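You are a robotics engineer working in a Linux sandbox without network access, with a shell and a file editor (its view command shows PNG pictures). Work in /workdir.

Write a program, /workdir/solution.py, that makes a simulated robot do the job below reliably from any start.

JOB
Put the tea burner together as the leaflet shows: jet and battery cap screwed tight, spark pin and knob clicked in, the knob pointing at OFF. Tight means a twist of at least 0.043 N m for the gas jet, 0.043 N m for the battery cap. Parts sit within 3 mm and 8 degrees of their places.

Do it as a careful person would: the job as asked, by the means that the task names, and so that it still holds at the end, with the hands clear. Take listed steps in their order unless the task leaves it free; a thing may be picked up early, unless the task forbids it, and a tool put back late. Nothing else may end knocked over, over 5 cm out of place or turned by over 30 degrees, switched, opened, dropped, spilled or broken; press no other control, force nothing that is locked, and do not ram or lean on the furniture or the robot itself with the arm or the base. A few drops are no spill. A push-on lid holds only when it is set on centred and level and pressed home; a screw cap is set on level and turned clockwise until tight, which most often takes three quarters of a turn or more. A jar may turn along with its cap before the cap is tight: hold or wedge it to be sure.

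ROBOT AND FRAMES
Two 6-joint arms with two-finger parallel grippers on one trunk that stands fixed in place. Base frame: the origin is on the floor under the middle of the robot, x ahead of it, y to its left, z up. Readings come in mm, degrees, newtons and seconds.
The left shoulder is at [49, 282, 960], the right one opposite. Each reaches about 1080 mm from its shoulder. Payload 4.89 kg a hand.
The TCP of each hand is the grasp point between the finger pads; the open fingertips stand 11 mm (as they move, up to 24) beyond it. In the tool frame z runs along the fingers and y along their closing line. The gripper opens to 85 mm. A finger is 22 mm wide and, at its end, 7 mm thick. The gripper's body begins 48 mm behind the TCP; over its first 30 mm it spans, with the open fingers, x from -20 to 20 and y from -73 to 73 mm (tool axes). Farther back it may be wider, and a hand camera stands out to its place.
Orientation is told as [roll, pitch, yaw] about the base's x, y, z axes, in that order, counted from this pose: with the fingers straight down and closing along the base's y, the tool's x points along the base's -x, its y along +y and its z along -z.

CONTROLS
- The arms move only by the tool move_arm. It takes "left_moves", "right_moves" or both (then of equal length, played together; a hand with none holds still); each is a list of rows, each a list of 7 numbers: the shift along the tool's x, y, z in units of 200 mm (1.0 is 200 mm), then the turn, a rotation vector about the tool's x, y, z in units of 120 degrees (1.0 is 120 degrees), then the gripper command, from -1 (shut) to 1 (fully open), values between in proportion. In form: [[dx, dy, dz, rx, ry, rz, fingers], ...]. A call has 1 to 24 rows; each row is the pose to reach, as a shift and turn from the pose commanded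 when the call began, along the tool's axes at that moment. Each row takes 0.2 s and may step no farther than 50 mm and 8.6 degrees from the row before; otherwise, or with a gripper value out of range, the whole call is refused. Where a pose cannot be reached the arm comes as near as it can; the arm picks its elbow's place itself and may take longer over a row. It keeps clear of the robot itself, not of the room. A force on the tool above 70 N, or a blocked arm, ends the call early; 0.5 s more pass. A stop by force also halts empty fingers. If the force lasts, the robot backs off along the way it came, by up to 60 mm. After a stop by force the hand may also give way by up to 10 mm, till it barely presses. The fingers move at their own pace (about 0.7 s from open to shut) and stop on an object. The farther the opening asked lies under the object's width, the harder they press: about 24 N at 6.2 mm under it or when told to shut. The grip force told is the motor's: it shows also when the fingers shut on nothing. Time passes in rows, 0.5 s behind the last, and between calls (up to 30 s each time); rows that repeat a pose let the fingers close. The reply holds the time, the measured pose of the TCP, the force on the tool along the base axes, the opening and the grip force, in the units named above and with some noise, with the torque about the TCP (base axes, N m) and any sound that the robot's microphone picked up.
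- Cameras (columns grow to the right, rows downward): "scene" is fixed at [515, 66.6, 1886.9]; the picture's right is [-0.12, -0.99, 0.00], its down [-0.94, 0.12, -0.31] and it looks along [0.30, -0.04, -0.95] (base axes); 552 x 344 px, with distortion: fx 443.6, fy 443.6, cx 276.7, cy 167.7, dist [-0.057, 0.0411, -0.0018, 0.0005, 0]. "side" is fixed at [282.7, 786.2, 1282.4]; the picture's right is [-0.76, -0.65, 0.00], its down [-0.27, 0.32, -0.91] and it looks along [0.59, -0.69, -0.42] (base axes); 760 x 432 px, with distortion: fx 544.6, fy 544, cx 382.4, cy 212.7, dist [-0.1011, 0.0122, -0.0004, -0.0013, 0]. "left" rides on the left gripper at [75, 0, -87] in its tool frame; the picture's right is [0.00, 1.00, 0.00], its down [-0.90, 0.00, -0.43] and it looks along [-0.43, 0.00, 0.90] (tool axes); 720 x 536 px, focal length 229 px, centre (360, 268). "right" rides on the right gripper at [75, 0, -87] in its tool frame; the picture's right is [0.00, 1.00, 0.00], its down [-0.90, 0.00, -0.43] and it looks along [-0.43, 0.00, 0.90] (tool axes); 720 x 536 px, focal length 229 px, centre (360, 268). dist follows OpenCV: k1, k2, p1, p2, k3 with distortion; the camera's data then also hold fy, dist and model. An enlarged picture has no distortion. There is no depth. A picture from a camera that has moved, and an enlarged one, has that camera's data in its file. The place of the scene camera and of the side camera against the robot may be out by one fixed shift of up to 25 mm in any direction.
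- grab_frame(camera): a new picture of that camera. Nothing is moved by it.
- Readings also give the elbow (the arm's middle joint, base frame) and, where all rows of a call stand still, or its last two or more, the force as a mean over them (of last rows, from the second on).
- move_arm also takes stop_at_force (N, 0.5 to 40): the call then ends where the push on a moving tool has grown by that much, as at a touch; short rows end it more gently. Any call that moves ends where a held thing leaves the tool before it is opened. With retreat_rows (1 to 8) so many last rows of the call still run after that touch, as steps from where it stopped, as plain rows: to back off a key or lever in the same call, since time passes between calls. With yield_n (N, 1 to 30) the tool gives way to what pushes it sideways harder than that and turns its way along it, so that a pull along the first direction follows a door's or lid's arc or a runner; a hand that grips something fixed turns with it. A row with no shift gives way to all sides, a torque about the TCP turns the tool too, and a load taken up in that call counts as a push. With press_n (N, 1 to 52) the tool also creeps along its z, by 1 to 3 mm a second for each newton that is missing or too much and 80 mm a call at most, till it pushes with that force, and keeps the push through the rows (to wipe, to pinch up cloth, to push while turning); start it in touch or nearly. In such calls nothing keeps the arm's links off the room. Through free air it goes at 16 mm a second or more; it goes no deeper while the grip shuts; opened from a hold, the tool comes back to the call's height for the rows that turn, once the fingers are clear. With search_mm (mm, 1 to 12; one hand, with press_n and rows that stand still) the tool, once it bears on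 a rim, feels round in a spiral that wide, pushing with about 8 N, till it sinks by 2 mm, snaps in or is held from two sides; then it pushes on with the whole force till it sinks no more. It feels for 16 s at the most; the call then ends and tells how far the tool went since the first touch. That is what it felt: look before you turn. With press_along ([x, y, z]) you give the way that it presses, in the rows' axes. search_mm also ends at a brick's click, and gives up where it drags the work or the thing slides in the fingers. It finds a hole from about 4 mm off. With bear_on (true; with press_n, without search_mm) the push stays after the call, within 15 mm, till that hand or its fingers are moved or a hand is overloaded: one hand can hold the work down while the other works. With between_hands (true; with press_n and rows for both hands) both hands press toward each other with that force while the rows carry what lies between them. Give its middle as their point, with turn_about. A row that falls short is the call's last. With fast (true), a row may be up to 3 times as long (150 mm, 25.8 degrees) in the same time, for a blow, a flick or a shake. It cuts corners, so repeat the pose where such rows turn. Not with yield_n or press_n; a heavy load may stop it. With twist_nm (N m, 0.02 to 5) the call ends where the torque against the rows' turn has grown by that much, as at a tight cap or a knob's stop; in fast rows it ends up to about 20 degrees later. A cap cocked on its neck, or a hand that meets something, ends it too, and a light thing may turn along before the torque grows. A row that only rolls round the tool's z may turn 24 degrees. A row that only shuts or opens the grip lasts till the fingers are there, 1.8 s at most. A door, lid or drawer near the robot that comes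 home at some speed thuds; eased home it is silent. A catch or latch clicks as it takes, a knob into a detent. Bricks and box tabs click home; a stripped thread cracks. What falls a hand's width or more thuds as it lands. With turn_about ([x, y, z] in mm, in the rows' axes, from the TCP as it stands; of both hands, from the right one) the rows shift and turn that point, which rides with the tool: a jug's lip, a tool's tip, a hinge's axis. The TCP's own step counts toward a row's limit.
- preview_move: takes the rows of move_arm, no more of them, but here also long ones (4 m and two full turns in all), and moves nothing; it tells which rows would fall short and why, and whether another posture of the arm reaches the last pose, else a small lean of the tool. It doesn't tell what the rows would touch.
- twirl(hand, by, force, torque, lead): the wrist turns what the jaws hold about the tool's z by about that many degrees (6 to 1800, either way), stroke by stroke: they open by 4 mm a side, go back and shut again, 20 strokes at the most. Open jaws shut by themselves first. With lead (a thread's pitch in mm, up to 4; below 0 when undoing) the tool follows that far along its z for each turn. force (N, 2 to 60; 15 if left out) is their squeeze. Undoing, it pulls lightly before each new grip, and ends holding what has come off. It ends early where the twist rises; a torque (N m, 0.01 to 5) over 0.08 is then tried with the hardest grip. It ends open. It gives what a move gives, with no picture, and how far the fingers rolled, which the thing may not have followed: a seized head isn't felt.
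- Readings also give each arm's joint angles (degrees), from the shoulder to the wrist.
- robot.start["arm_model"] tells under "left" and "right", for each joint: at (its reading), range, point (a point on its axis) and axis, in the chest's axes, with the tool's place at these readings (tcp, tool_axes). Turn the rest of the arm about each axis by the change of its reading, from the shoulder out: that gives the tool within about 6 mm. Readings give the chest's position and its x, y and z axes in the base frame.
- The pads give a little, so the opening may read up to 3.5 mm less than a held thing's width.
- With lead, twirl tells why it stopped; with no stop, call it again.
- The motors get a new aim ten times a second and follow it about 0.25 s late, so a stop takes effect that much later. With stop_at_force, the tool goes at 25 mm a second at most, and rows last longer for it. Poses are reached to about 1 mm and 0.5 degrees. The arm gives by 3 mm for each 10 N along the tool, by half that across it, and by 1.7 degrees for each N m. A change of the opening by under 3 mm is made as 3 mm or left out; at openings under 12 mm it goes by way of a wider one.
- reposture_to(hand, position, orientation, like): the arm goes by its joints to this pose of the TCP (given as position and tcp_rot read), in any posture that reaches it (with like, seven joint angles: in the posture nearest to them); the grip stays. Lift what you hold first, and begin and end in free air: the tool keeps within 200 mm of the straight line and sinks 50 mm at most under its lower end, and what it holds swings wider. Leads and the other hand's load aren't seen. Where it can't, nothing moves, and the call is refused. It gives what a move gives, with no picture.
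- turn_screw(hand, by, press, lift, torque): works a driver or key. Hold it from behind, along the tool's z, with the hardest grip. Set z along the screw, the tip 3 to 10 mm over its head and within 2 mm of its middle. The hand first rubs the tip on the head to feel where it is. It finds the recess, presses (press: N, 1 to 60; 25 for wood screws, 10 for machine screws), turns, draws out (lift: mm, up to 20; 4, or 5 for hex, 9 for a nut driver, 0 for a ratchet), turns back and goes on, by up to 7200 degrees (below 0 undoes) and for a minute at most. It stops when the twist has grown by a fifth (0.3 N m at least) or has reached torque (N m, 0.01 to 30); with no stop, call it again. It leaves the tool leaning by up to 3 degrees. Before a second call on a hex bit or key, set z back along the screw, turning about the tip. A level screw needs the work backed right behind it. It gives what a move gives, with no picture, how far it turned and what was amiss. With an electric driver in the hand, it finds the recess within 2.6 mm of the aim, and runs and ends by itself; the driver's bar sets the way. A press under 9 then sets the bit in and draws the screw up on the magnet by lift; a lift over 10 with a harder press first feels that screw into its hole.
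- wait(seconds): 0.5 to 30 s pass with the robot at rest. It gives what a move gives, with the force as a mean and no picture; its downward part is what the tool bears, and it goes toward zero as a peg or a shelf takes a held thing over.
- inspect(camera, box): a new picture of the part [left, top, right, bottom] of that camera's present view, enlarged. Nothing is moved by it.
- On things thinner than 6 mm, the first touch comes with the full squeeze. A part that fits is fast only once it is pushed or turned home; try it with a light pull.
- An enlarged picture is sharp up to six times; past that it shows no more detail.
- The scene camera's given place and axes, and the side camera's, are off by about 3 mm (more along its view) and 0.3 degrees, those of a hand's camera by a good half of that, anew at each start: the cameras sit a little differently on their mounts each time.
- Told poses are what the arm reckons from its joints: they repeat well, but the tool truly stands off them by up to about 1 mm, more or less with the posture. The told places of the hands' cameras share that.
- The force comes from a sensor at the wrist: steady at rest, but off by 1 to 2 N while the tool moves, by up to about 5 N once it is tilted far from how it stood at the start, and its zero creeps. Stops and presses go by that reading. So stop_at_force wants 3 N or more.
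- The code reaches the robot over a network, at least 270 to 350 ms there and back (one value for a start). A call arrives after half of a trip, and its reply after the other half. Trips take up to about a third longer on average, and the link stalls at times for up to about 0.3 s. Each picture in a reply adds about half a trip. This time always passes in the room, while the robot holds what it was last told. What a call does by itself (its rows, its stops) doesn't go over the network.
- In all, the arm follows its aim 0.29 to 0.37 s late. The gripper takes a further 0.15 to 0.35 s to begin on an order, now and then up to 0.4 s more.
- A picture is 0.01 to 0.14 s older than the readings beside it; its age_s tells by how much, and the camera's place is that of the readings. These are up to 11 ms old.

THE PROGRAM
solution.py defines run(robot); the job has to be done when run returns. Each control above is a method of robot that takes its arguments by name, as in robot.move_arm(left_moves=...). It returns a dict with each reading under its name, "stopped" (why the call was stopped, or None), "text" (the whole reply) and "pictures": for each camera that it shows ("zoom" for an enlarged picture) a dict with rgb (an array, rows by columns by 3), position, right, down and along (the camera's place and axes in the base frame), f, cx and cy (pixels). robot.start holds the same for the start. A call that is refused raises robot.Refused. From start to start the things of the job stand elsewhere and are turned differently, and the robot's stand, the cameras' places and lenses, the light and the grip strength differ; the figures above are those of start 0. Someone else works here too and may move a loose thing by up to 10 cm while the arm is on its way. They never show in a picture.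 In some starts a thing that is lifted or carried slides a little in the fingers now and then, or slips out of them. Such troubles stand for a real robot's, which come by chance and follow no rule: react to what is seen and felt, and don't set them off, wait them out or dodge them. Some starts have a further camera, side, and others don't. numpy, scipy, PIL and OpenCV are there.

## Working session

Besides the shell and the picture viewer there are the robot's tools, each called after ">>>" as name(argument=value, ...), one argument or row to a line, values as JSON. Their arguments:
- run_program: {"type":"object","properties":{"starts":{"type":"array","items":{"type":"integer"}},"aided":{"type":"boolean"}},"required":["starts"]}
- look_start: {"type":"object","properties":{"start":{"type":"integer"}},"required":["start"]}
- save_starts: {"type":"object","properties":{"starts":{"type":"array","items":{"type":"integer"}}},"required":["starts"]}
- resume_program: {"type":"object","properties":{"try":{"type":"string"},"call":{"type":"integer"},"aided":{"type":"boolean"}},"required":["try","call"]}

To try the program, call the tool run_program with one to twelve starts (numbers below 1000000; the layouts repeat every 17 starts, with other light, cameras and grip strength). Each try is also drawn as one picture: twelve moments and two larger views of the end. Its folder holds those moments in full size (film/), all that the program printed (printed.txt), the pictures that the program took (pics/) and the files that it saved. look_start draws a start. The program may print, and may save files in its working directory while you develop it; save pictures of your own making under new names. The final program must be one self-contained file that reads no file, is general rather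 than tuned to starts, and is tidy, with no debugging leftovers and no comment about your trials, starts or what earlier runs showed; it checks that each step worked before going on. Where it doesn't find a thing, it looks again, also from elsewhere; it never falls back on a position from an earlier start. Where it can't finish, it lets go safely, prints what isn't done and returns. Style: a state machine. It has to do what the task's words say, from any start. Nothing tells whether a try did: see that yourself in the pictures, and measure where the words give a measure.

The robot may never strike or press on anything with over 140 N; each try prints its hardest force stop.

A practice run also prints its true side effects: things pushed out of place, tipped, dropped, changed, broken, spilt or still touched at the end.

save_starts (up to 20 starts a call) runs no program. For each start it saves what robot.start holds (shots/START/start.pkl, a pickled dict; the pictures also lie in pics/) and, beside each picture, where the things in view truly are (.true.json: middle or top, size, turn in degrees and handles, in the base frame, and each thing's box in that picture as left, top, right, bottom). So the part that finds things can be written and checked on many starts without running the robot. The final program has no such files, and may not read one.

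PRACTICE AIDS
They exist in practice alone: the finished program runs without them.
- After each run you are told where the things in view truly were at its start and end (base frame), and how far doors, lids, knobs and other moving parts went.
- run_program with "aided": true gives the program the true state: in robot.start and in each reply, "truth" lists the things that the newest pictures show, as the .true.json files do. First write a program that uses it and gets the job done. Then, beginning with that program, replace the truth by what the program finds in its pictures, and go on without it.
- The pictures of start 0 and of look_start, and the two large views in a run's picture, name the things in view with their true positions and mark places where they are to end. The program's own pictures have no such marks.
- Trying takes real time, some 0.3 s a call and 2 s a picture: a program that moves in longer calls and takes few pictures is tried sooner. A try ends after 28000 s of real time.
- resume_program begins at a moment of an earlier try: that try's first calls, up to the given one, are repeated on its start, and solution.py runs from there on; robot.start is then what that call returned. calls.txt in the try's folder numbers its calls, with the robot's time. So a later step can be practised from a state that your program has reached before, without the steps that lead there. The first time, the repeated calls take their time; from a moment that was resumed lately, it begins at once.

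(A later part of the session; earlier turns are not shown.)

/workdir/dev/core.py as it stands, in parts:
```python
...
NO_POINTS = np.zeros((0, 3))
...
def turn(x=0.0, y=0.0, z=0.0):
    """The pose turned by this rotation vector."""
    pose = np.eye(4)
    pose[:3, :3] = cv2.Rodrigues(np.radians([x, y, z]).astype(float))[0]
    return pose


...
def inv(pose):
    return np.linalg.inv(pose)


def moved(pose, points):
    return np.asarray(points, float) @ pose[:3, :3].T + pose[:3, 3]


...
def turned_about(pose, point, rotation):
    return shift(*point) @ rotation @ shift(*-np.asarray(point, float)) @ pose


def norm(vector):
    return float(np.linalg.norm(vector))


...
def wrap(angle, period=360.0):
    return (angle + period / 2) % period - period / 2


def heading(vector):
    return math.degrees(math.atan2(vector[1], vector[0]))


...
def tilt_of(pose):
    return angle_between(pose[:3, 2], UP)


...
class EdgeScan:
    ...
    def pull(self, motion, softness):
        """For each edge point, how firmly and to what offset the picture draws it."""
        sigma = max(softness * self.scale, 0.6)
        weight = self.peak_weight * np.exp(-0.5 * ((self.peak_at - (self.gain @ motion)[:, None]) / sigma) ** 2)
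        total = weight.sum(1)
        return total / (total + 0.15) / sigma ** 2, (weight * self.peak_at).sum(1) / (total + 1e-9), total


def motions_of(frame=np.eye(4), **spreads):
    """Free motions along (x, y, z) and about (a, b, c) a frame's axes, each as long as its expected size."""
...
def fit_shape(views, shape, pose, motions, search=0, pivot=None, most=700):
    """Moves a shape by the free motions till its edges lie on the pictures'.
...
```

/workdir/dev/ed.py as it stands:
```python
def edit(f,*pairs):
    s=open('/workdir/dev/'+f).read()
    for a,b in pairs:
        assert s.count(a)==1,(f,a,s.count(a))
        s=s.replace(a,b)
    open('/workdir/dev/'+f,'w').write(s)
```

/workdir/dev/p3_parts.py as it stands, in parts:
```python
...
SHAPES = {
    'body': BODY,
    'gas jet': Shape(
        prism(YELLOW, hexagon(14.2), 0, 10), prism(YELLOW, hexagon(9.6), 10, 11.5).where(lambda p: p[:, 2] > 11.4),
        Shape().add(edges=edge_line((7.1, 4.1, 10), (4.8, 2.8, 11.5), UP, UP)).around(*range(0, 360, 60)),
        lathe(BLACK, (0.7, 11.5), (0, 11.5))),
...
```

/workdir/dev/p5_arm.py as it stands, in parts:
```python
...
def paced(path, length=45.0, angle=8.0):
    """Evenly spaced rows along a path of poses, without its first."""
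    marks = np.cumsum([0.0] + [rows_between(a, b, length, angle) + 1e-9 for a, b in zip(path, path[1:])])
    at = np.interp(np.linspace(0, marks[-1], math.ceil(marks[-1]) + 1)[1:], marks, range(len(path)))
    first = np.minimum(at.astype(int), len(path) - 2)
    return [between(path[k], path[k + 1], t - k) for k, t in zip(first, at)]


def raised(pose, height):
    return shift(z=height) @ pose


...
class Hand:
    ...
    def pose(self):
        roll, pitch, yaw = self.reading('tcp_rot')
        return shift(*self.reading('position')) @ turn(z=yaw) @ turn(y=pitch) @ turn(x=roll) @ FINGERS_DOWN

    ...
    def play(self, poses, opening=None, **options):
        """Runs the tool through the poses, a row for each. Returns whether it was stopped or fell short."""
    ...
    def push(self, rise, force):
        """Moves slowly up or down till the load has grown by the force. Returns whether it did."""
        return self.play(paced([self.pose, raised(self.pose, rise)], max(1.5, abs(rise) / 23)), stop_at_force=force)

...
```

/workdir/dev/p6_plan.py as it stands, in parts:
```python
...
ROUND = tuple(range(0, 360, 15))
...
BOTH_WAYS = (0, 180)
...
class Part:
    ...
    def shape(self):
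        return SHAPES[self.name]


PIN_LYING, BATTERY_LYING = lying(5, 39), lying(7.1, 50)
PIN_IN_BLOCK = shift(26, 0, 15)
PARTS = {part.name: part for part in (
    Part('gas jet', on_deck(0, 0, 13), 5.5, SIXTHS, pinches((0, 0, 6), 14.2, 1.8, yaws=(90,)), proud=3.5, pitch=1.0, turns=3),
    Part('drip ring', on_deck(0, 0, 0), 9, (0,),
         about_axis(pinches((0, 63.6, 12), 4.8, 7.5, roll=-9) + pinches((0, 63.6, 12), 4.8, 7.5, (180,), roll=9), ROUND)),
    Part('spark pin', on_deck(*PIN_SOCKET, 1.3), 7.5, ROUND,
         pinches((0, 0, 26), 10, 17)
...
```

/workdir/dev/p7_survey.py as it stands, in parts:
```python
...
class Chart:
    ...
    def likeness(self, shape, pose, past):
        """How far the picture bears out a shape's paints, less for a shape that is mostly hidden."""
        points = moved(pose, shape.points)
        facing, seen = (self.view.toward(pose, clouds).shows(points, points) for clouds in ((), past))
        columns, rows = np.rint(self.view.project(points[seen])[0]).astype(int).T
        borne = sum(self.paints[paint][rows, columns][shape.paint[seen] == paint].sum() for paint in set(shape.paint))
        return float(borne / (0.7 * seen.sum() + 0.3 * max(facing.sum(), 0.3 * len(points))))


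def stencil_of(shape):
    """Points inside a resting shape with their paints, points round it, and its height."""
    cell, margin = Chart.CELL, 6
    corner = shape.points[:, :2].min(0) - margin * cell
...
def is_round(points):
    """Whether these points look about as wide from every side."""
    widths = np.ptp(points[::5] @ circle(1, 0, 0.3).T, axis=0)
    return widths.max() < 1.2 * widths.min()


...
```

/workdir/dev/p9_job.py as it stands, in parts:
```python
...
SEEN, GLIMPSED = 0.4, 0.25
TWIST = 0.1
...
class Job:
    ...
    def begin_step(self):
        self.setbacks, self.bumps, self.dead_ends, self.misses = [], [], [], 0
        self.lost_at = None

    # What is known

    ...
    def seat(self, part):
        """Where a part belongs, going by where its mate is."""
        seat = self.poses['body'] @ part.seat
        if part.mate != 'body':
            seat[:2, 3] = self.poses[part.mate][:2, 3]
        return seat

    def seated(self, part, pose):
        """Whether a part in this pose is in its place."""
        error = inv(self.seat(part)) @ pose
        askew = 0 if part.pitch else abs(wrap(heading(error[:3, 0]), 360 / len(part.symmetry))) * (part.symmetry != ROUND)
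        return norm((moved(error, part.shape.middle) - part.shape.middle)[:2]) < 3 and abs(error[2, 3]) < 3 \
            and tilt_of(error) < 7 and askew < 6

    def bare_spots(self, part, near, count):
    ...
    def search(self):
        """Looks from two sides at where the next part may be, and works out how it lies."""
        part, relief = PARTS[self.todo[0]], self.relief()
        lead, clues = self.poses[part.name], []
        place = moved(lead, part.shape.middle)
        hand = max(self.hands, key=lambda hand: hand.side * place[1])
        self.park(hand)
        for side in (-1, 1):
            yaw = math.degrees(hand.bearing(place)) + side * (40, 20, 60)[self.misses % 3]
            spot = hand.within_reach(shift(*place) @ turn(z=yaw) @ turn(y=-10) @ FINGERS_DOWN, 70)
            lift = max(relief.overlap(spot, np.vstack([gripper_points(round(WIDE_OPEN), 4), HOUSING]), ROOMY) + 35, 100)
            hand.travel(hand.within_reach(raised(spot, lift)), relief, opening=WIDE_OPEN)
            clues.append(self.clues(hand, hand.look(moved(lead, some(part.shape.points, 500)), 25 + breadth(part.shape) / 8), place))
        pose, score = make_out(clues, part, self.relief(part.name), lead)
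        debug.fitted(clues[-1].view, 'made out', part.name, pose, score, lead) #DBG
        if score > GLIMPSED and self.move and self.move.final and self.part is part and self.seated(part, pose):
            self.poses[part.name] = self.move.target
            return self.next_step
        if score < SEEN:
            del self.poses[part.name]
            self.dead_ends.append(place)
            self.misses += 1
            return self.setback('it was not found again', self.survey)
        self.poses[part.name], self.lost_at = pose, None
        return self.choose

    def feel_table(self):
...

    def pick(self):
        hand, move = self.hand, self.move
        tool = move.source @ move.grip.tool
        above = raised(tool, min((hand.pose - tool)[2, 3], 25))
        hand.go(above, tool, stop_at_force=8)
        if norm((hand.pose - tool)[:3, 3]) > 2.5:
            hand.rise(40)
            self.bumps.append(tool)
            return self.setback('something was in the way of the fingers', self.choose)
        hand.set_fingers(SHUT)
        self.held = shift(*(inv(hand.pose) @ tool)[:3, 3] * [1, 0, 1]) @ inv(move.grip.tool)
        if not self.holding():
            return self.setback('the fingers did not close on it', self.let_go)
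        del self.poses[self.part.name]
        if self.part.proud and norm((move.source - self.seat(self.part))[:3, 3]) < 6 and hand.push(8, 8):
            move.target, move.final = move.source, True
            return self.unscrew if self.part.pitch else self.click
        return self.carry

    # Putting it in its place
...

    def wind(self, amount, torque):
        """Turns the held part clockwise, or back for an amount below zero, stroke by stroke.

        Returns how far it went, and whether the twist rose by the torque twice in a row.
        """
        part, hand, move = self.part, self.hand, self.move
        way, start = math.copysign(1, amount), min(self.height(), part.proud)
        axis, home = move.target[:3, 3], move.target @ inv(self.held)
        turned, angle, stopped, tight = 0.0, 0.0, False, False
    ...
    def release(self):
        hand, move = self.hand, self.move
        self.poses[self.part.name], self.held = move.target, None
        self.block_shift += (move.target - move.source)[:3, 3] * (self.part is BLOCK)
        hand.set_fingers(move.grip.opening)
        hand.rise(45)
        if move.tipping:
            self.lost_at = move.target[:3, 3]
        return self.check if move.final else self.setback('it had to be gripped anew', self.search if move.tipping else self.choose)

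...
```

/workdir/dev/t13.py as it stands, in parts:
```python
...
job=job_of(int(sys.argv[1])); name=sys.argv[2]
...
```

```bash
cd /workdir/dev && cat ed.py t11.py t12.py dr.py t18.py x8.py resume.py lg.py fake.py; ls /tmp/h_*.pkl | wc -l
```

```text
def edit(f,*pairs):
    s=open('/workdir/dev/'+f).read()
    for a,b in pairs:
        assert s.count(a)==1,(f,a,s.count(a))
        s=s.replace(a,b)
    open('/workdir/dev/'+f,'w').write(s)
import os; os.environ['SAY']='1'
from s4 import *
sys.path.insert(0,'/workdir'); from summ import truth
class R: pass
def job_of(k):
    r=R(); r.start=pickle.load(open('/workdir/shots/%d/start.pkl'%k,'rb'))
    job=Job(r); job.poses=poses_of(truth(k))
    g=np.array([(x,y) for x in range(660,1100,20) for y in range(-560,561,20)],float); job.spots=g
    return job
if __name__=='__main__':
    debug.say=lambda *a:None
    job=job_of(int(sys.argv[1]))
    for n in ('gas jet','drip ring'):
        job.poses[n]=job.seat(); job.done.append(job.todo.pop(0))
    part=job.part; rel=job.relief(part.name)
    for hand in job.hands:
        for g in part.grips:
            a=best_turn(hand,g,job.poses[part.name],part.symmetry,rel); b=best_seat(hand,g,part,job.seat(),rel)
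            print(hand.name,g.width,g.opening,debug.fmt(g.tool),'%.1f %.1f'%(a[0],b[0]))
from t11 import *
debug.say=lambda *a:None
FLIP={4,5,6,11,14}
def offline(k,flip):
    job=job_of(k); job.park=lambda *a:None
    for h in job.hands: h.can_follow=lambda p:True
    t=truth(k)['spark pin']
    if t['tilt']>45: job.poses['spark pin']=shift(*t['centre'][:2],740)@turn(z=t['yaw']+(flip if k%17 in FLIP else 0))@PIN_LYING
    return job
if __name__=='__main__':
  for k in map(int,sys.argv[1:]):
   for flip in (90,-90) if k in FLIP else (0,):
    job=offline(k,flip); print('layout',k,flip)
    while job.todo:
        n=job.todo[0]
        for _ in range(5):
            t=time.time(); job.setbacks=[]; s=job.choose()
            if s==job.make_room: s=s()
            m=job.move if s==job.approach else None
            dd=lambda p:'%2d/%3d/%4d'%(180-tilt_of(p),*m.hand.posture(p)[:2])
            if not m or not m.final or n in('spark pin',) or max(180-tilt_of(p@m.grip.tool) for p in (m.source,m.target))>26:
              print('  %-12s'%n,*(m.part.name[:5],round(m.cost),m.hand.name[0],'F' if m.final else 'via',m.grip.width,m.grip.opening,dd(m.source@m.grip.tool),dd(m.target@m.grip.tool)) if m else ['NONE'],'%.0fs'%(time.time()-t))
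            if not m: job.poses[n]=job.seat(PARTS[n]); break
            job.poses[m.part.name]=m.target; job.block_shift+=(m.target-m.source)[:3,3]*(m.part is BLOCK)
            if m.final: break
        job.done.append(job.todo.pop(0))
        if len(job.done)==3 and flip<0: break
from vw import *
def drops(runs='019*'):
    for f in sorted(glob.glob('/workdir/runs/%s/drop_*.pkl'%runs)):
        r=pickle.load(open(f,'rb')); r['id']=f.split('start')[1].replace('/drop','')[:-4]
        r['V']=[View(dict(v['picture'],rgb=cv2.imdecode(v['picture']['rgb'],1)),v['camera'],moved(v['tool'],gripper_points(round(v['opening']),1.2))) for v in r['views']]
        yield r
if __name__=='__main__':
    ims=[]
    for r in drops():
        t=r['truth']
        if len(r['V'])>2 and (t['tilt']>3 and r['name']!='spark pin' or t['foot_top_z'][0]>760):
            im=r['V'][2].rgb[::-1,::-1,::-1].copy(); cv2.putText(im,'%s %s %d'%(r['id'],r['name'],t['tilt']),(5,30),0,1,(0,255,255),2); ims.append(im)
    print(len(ims)); mont(ims,'/tmp/m.jpg',5,380)
def view_of(v): return View(dict(v['picture'],rgb=cv2.imdecode(v['picture']['rgb'],1)),v['camera'],moved(v['tool'],gripper_points(round(v['opening']),1.2)))
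@functools.lru_cache(None)
def ground_of(run):
    f='/tmp/ground_%s.pkl'%run
    if not os.path.exists(f):
        debug.say=lambda *a:None
        S=Survey([view_of(pickle.load(open('/workdir/runs/%s/view_%03d.pkl'%(run,n),'rb'))) for n in (3,4)],740,{}); S.find(['body']); S.find(['block',*PARTS]); pickle.dump(Ground(S),open(f,'wb'))
    return pickle.load(open(f,'rb'))
from dr import *
sel=sys.argv[1:]
for r in drops():
    if len(r['V'])<4 or (sel and not any(r['id'].startswith(s) or s in r['name'] for s in sel)): continue
    t=r['truth']; name=r['name']; S=SHAPES[name]; known={k:v for k,v in r['poses'].items() if k!=name}
    G=ground_of('019_start'+r['id'][:2]); rel=Relief(r['table'],[moved(p,SHAPES[n].points) for n,p in known.items()])
    col=[table_colour(v,r['table']) for v in r['V'][:2]]; t0=time.time()
    at=(r['tool']@r['held'])[:3,3]
    C=[Clues(v,c,G,known,np.array([*at[:2],r['table']+30])) for v,c in zip(r['V'],col)]
    lead=hunt(C,S,rel,[(at,90,60000)])[0]; e1=norm(moved(lead,S.middle)-t['centre'])
    if e1>20: lead=shift(*np.array(t['centre'])-S.middle+5)
    c=col[r['views'][2]['hand']=='right']
    p,s=make_out([Clues(v,c,G,known,moved(lead,S.middle)) for v in r['V'][2:]],PARTS[name],rel,lead)
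    print(r['id'],'%-12s'%name,'t%3d'%t['tilt'],'| lead %3d | %4.1f/%3d %.2f'%(e1,norm(moved(p,S.middle)-t['centre']),tilt_of(p),s),'%.0fs'%(time.time()-t0),flush=True)
    cv2.imwrite('/tmp/h_%s.jpg'%r['id'],over(r['V'][2],[(S,p)],380)); pickle.dump(p,open('/tmp/h_%s.pkl'%r['id'],'wb'))

def run(robot):
    job=Job(robot); rng=np.random.default_rng(int(robot.start['left_position'][0]*10)); state=job.survey; out=[]
    Job.seat=lambda job,part: job.poses['body']@part.seat
    NAMES={'trivet':'tea pan trivet'}
    while state and job.todo:
        debug.entered(job,state)
        if state==job.carry and job.part is not BLOCK:
            hand,move,name=job.hand,job.move,job.part.name
            goal=hand.within_reach(raised(move.target,job.part.entry+12)@inv(job.held),2)
            rows=hand.route(hand.pose,goal,job.relief(),job.load(hand))[:22]; k=int(rng.integers(3,max(4,min(9,len(rows)-2))))
            args=hand.rows(rows[:k+2])
            for r in args[hand.name+'_moves'][k-1:]: r[6]=min(1,2*(move.grip.width+30)/85-1)
            job.readings.call('move_arm',**args); hand.asked=min(85,move.grip.width+30)
            rec=dict(name=name,hand=hand.name,tool=hand.pose,held=job.held,poses=dict(job.poses),source=move.source,table=job.table,k=k); job.held=None
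            hand.rise(45); n0=len(debug.views)
            for h in sorted(job.hands,key=lambda h:h.side*h.pose[1,3]):
                h.travel(shift(780,h.side*250,job.table+425)@turn(y=-10)@FINGERS_DOWN,job.relief(),opening=WIDE_OPEN)
            for h in job.hands: h.look(lattice(585,1210,h.pose[1,3]-330,h.pose[1,3]+330,job.table,job.table,700),0)
            job.readings.call('grab_frame',camera='scene')
            t=debug.truth[NAMES.get(name,name)]; c=np.array(t['centre']); rec['truth']=dict(t)
            print(name,k,'at',hand.name[0],np.round((rec['tool']@rec['held'])[:3,3]),'->',t['centre'],'tilt',t['tilt'],t['foot_top_z'],'away %d'%norm((rec['tool']@rec['held'])[:2,3]-c[:2]))
            if t['foot_top_z'][0]>700:
                h=job.hands[0 if c[1]>0 else 1]; job.park(h)
                for yaw in (-35,35):
                    h.travel(h.within_reach(shift(c[0],c[1],max(t['foot_top_z'][1]+90,860))@turn(z=yaw)@turn(y=-10)@FINGERS_DOWN),job.relief(),opening=WIDE_OPEN)
                    h.look(moved(shift(*c),SHAPES[name].points-SHAPES[name].points.mean(0)),30)
                job.poses[name]=shift(c[0],c[1],t['foot_top_z'][1]-SHAPES[name].points[:,2].max())@turn(z=t['yaw'])
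            rec['views']=debug.views[n0:]; pickle.dump(rec,open('drop_%02d.pkl'%(13-len(job.todo)),'wb'))
            job.todo.pop(0); job.setbacks=[]; state=job.choose
        elif state==job.give_up:
            job.todo.pop(0); job.setbacks=[]; job.held=None; state=job.choose
        else:
            if len(job.setbacks)>3: job.setbacks*=9
            state=state()
def run(robot):
    job,state=debug.restore(robot,CK)
    while state:
        debug.entered(job,state); state=state()
"""lg.py RUN [from] [to] [-v]: compact log"""
import sys,re,glob
a=[x for x in sys.argv[1:] if not x.startswith('-')]; v='-v' in sys.argv; q='-q' in sys.argv
d=glob.glob('/workdir/runs/%s'%a[0])[0]; lo=int(a[1]) if len(a)>1 else 0; hi=int(a[2]) if len(a)>2 else 9999
for l in open(d+'/log.txt'):
    m=re.match(r' *(\d+) +([\d.]+) (.*)',l)
    if not m or not lo<=int(m[1])<=hi: continue
    t=m[3]
    if t.startswith('==') or t.startswith('   cost') or t.startswith('   loose'): continue
    if t.startswith('    >'):
        if not v and not (('press_n' in t or 'sound' in t or 'heard' in t) and not q): continue
    elif t.startswith('    ') and not v: continue
    if q and not t.startswith(('SETBACK','PLAN','CHECK','SLID','PRESSED','PULLED','SEARCHED','TIGHT')): continue
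    t=t.replace('the force on the tool changed by as much as was asked; the commanded pose now lies on the row','touch').replace('the torque grew by the amount asked; the commanded pose is now the measured one','twist').replace(', ',' ').replace("'",'').replace(' | yaw',' y').replace(' tilt',' t').replace('the right tool went since the first touch','went').replace('the left tool went since the first touch','went')
    t=re.sub(r'press_along: \[.*?\]','',t); t=re.sub(r'\((left|right) hand\)','',t)
    print(m[1],t[:int(330)].strip())
"""kinematic stand-in for catching plain coding errors"""
import pickle,sys,os,importlib.util,numpy as np,json
sys.path.insert(0,'/workdir'); from summ import truth
sp=importlib.util.spec_from_file_location('sol','/workdir/solution.py'); S=importlib.util.module_from_spec(sp); sys.modules['sol']=S; sp.loader.exec_module(S)
from scipy.spatial.transform import Rotation as Rot
class Fake:
    class Refused(Exception): pass
    def __init__(s,k):
        s.start=pickle.load(open(f'/workdir/shots/{k}/start.pkl','rb')); s.start['truth']=list(truth(k).values()); s.s=dict(s.start); s.s['text']=''
    def pose(s,h):
        T=S.shift(*s.s[h+'_position']); T[:3,:3]=Rot.from_euler('xyz',s.s[h+'_tcp_rot'],degrees=True).as_matrix(); return T@S.FINGERS_DOWN
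    def move_arm(s,**k):
        for h in('left','right'):
            if h+'_moves' in k:
                rows=np.array(k[h+'_moves']); assert 1<=len(rows)<=24; T0=s.pose(h); prev=np.eye(4); m=3 if k.get('fast') else 1
                for r in rows:
                    D=S.shift(*r[:3]*200)@S.turn(*r[3:6]*120); d=S.inv(prev)@D; prev=D
                    assert S.norm(d[:3,3])<=50*m and S.norm(S.turn_of(d))<=8.6*m,(d,len(rows))
                T=T0@D; s.s[h+'_position']=T[:3,3].round(1).tolist(); s.s[h+'_tcp_rot']=Rot.from_matrix((T@S.FINGERS_DOWN)[:3,:3]).as_euler('xyz',degrees=True).round(1).tolist()
                s.s[h+'_grip_width']=(rows[-1,6]+1)*42.5; s.s['time']+=0.9+0.2*len(rows)
        return dict(s.s)
    def twirl(s,**k): return dict(s.s)
    def wait(s,**k): return dict(s.s)
    def inspect(s,camera,box):
        p=dict(s.start['pictures'][camera]); k=720/(box[2]-box[0]); p['f']*=k; p['cx']=(360-box[0])*k; p['cy']=(268-box[1])*k; p['rgb']=p['rgb']*0
        return {'pictures':{'zoom':p},'text':''}
os.makedirs('/tmp/fk',exist_ok=True); os.chdir('/tmp/fk'); S.run(Fake(int(sys.argv[1])))
39
```

```bash
cd /workdir/dev && cat > /tmp/e.py <<'EOF'
import sys; sys.path.insert(0,'/workdir/dev')
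from ed import edit
edit('p7_survey.py',
("""    points = moved(pose, shape.points)
    middle = (points.min(0) + points.max(0)) / 2
    period = 360 // len(PARTS[name].symmetry) if name in PARTS and tilt_of(pose) < 45 else 360
    if period == 360 // len(ROUND):
        return fit_shape([view], shape, pose, motions_of(x=reach, y=reach), 2)
    turns = (0,) if trust_turn else range(0, period, 20) if is_round(points) else BOTH_WAYS
    spread = 4 if trust_turn else 12
    fits = [fit_shape([view], shape, turned_about(pose, middle, turn(z=a)), motions_of(x=reach, y=reach, c=spread), 3) for a in turns]
    return max(fits, key=lambda fit: fit[1])
""",
"""    symmetry = PARTS[name].symmetry if name in PARTS else (0,)
    standing, sliding = abs(pose[2, 2]) > 0.7, motions_of(x=reach, y=reach)
    if standing and symmetry == ROUND:
        return fit_shape([view], shape, pose, sliding, 2)
    if trust_turn:
        trials = [pose]
    elif standing and is_round(shape.points):
        trials = [pose @ turn(z=a) for a in range(0, 360 // len(symmetry), 20)]
    else:
        trials = [turned_about(pose, moved(pose, shape.middle), turn(z=a)) for a in BOTH_WAYS]
    motions = np.vstack([sliding, motions_of(pose if standing else np.eye(4), c=4 if trust_turn else 12)])
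    return max((fit_shape([view], shape, trial, motions, 3) for trial in trials), key=lambda fit: fit[1])
"""))
edit('p9_job.py',
("""        self.lost_at = None

    # What""","""        self.lost_at, self.placed = None, False

    # What"""),
("""        error = inv(self.seat(part)) @ pose
        askew = 0 if part.pitch else abs(wrap(heading(error[:3, 0]), 360 / len(part.symmetry))) * (part.symmetry != ROUND)
        return norm((moved(error, part.shape.middle) - part.shape.middle)[:2]) < 3 and abs(error[2, 3]) < 3 \\
            and tilt_of(error) < 7 and askew < 6
""","""        error = inv(self.seat(part)) @ pose
        off = moved(error, part.shape.middle) - part.shape.middle
        askew = wrap(heading(error[:3, 0]), 360 / len(part.symmetry)) if part.keyed else 0.0
        return norm(off[:2]) < 3 and abs(off[2]) < 3 and tilt_of(error) < 7 and abs(askew) < 6
"""),
("""        if score > GLIMPSED and self.move and self.move.final and self.part is part and self.seated(part, pose):
            self.poses[part.name] = self.move.target
            return self.next_step
""","""        if score > GLIMPSED and (self.placed or not part.proud) and self.seated(part, pose):
            self.poses[part.name] = self.move.target if self.placed else pose
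            return self.next_step
"""),
("""        del self.poses[self.part.name]
        if self.part.proud and norm((move.source - self.seat(self.part))[:3, 3]) < 6 and hand.push(8, 8):
            move.target, move.final = move.source, True
            return self.unscrew if self.part.pitch else self.click
        return self.carry
""","""        del self.poses[part.name]
        self.placed = False
        if part.proud and norm((move.source - self.seat(part))[:3, 3]) < 6 and hand.push(8, 8):
            move.target, move.final = raised(move.source, (self.seat(part) - move.source)[2, 3]), True
            return self.unscrew if part.pitch else self.turn_home if part.keyed else self.click
        return self.carry
"""),
("""    def pick(self):
        hand, move = self.hand, self.move
""","""    def pick(self):
        \"\"\"Grips the part; one that sits on its seat already is first tried with a light pull.\"\"\"
        part, hand, move = self.part, self.hand, self.move
"""),
("""    def wind(self, amount, torque):""","""    def turn_home(self):
        \"\"\"Turns a knob that is fast on its stem to where it should point.\"\"\"
        move = self.move
        error = turn(z=heading((self.seat(self.part) @ inv(move.target))[:3, 0]))
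        move.target = turned_about(move.target, move.target[:3, 3], error)
        self.hand.play(paced([self.hand.pose, move.target @ inv(self.held)], angle=3), twist_nm=3 * TWIST)
        return self.click

    def wind(self, amount, torque):"""),
("""        self.poses[self.part.name], self.held = move.target, None
""","""        self.poses[self.part.name], self.held, self.placed = move.target, None, move.final
"""))
edit('p6_plan.py',
("""        return SHAPES[self.name]

""","""        return SHAPES[self.name]

    @property
    def keyed(self):
        \"\"\"Whether its turn about its axis matters in the end.\"\"\"
        return self.symmetry != ROUND and not self.pitch

"""))
edit('t11.py',("job.spots=g","import types; job.ground=types.SimpleNamespace(spots=g,clutter=NO_POINTS)"))
EOF
python /tmp/e.py && sh mk.sh && cat s4.py | head -20 && (python t12.py 0 1 2 3 4 5 6 7 8 > /tmp/a.txt 2>&1 & python t12.py 9 10 11 12 13 14 15 16 > /tmp/b.txt 2>&1; wait; cat /tmp/a.txt /tmp/b.txt)
```

```text
from dv import *
import pickle,sys,glob
exec(open("/workdir/dev/aid.py").read())
def load_survey(d):
    S=pickle.load(open(d+'/survey.pkl','rb'))
    return [View(r['picture'],r['camera'],moved(r['tool'],gripper_points(round(r['opening']),1.2))) for r in S['views']],poses_of(S['truth'])
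def plan_view(S,spots,cl):
    rel=Relief(740,S.clouds+[cl]); h=np.clip((rel.heights-740)*3+40*(rel.heights>741),0,255).astype(np.uint8); im=cv2.cvtColor(h,cv2.COLOR_GRAY2BGR)
    for i,j in zip(*rel.cells(spots)): cv2.circle(im,(int(j),int(i)),2,(0,255,0),-1)
    return cv2.resize(im[100:,100:1100][::-1,::-1],None,fx=0.52,fy=0.52,interpolation=cv2.INTER_AREA)
if __name__=='__main__':
  ims=[]
  for d in sys.argv[1:]:
    V,P=load_survey(d); t=time.time(); S=Survey(V[::2],740); S.find(SHAPES); print(d,'%.1fs'%(time.time()-t))
    mid=lambda n,p:moved(p,SHAPES[n].points.mean(0))[:2]
    print({n:round(norm(mid(n,S.poses[n])-mid(n,P[n]))) if n in S.poses else None for n in P})
    ims.append(plan_view(S,*S.ground()))
  while len(ims)%3: ims.append(ims[0]*0)
  cv2.imwrite('/tmp/m.png',np.vstack([np.hstack(ims[k:k+3]) for k in range(0,len(ims),3)]))
layout 0 0
  spark pin    block -13 l via 50 66  0/224/   8  0/227/  11 1s
  spark pin    spark 16 l F 10 18 36/341/  14 54/ 28/ -91 2s
layout 1 0
  spark pin    block -13 l via 50 66  0/155/ -20  0/169/ -17 2s
  spark pin    spark 26 l via 39 55  0/122/ -98  0/220/  35 2s
  spark pin    spark 13 l F 10 26 54/ 83/ -27 36/ 23/ -23 3s
  gas knob     gas k 17 l via 38 54 25/ 29/  23 25/ 51/ 100 1s
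layout 2 0
  spark pin    spark 13 l F 10 26 54/422/-150 36/141/ -15 2s
layout 3 0
  spark pin    block -6 l via 50 66  0/229/ -18  0/208/ -19 1s
  spark pin    spark 25 l via 39 55  0/242/ -83  0/320/  18 4s
  spark pin    spark 11 l F 10 26 54/250/ -38 36/ 96/ -13 2s
layout 4 90
  drip ring    drip  11 r F 4.8 20.8 34/  9/ -53 34/ 12/ 114 3s
  spark pin    block -13 l via 50 66  0/175/   0  0/182/   2 2s
  spark pin    spark 21 l via 10 26  0/144/  11  0/326/  -2 5s
  spark pin    spark 11 l F 10 26 54/ 80/   0 36/ 45/ -19 3s
  gas knob     gas k 9 l F 38 54 33/  8/  10 33/146/  33 1s
layout 4 -90
  drip ring    drip  11 r F 4.8 20.8 34/  9/ -53 34/ 12/ 114 3s
  spark pin    block -13 l via 50 66  0/175/   0  0/182/   2 2s
  spark pin    spark 16 l F 10 18 36/282/  11 54/ 42/-125 2s
layout 5 90
  spark pin    block -13 l via 50 66  0/162/ -34  0/188/ -31 1s
  spark pin    spark 24 l via 39 55  0/122/  83  0/257/  25 4s
  spark pin    spark 11 l F 10 26 54/157/ -34 36/ 35/  -7 3s
  pan support  pan s 8 l F 5 21 33/ 27/ -16 33/119/  23 1s
  gas knob     gas k 12 l via 11.5 27.5 12/ 32/   0 12/ 98/  92 1s
layout 5 -90
  spark pin    block -13 l via 50 66  0/162/ -34  0/188/ -31 1s
  spark pin    spark 17 r F 10 18 36/146/  37 54/ 86/ 111 3s
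layout 6 90
  spark pin    spark 25 l via 10 18  0/106/  50  0/240/ -51 2s
  spark pin    spark 11 l F 10 26 54/ 98/ -26 36/ 48/ -18 3s
layout 6 -90
  spark pin    spark 25 l via 10 18  0/106/  50  0/242/  81 2s
  spark pin    spark 12 l F 10 26 54/280/ -70 36/ 48/ -18 3s
layout 7 0
  spark pin    block -13 l via 50 66  0/164/ -10  0/199/ -11 4s
  spark pin    spark 22 l via 10 26  0/108/ 101  0/277/  17 4s
  spark pin    spark 11 l F 10 26 54/ 28/   8 36/ 75/ -16 2s
layout 8 0
  spark pin    spark 23 l via 10 26  0/126/  25  0/304/  86 3s
  spark pin    spark 12 l F 10 26 54/322/ -61 36/ 70/ -24 2s
layout 9 0
  spark pin    spark 29 l via 39 47  0/192/   8  0/324/ -55 2s
  spark pin    spark 11 l F 10 26 54/ 86/  15 36/ 91/ -12 2s
layout 10 0
  spark pin    block -13 l via 50 66  6/231/ -10  6/226/ -13 2s
  spark pin    spark 13 l F 10 26 54/ 37/ -17 36/ 45/ -22 2s
layout 11 90
  spark pin    block -10 l via 50 66  6/240/ -15  6/242/ -18 4s
  spark pin    spark 23 l via 10 26  0/168/   0  0/260/  80 2s
  spark pin    spark 12 l F 10 26 54/305/ -72 36/ 52/ -26 3s
  gas knob     gas k 15 l F 38 54 40/ 12/  12 40/ 17/ -90 1s
layout 11 -90
  spark pin    block -10 l via 50 66  6/240/ -15  6/242/ -18 4s
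  spark pin    spark 21 l F 10 18 36/ 11/   0 54/ 39/  67 3s
layout 12 0
  spark pin    spark 13 l F 10 26 54/179/ -61 36/ 80/  -3 2s
layout 13 0
  spark pin    spark 2 l F 10 26 18/264/   4 18/ 32/  -1 1s
layout 14 90
  spark pin    block -13 l via 50 66  0/111/   0  0/147/   0 4s
  spark pin    spark 25 l via 10 26  0/ 54/  96  0/218/ -42 3s
  spark pin    spark 15 l F 10 26 54/ 41/ -20 36/ 16/ -12 3s
  gas knob     gas k 20 l via 11.5 27.5 33/ 19/  31 33/ 27/ -61 1s
layout 14 -90
  spark pin    block -13 l via 50 66  0/111/   0  0/147/   0 3s
  spark pin    spark 24 l via 10 26  0/ 54/ -83  0/323/  79 4s
  spark pin    spark 14 r F 10 26 54/ 56/ 116 36/173/   6 3s
layout 15 0
  spark pin    spark 14 l F 10 18 45/220/-136 45/ 37/  52 2s
  gas knob     gas k 10 l F 38 54 33/ 21/  38 33/ 53/ -66 1s
layout 16 0
  spark pin    spark 13 l F 10 26 54/262/-107 36/ 57/ -23 2s
```

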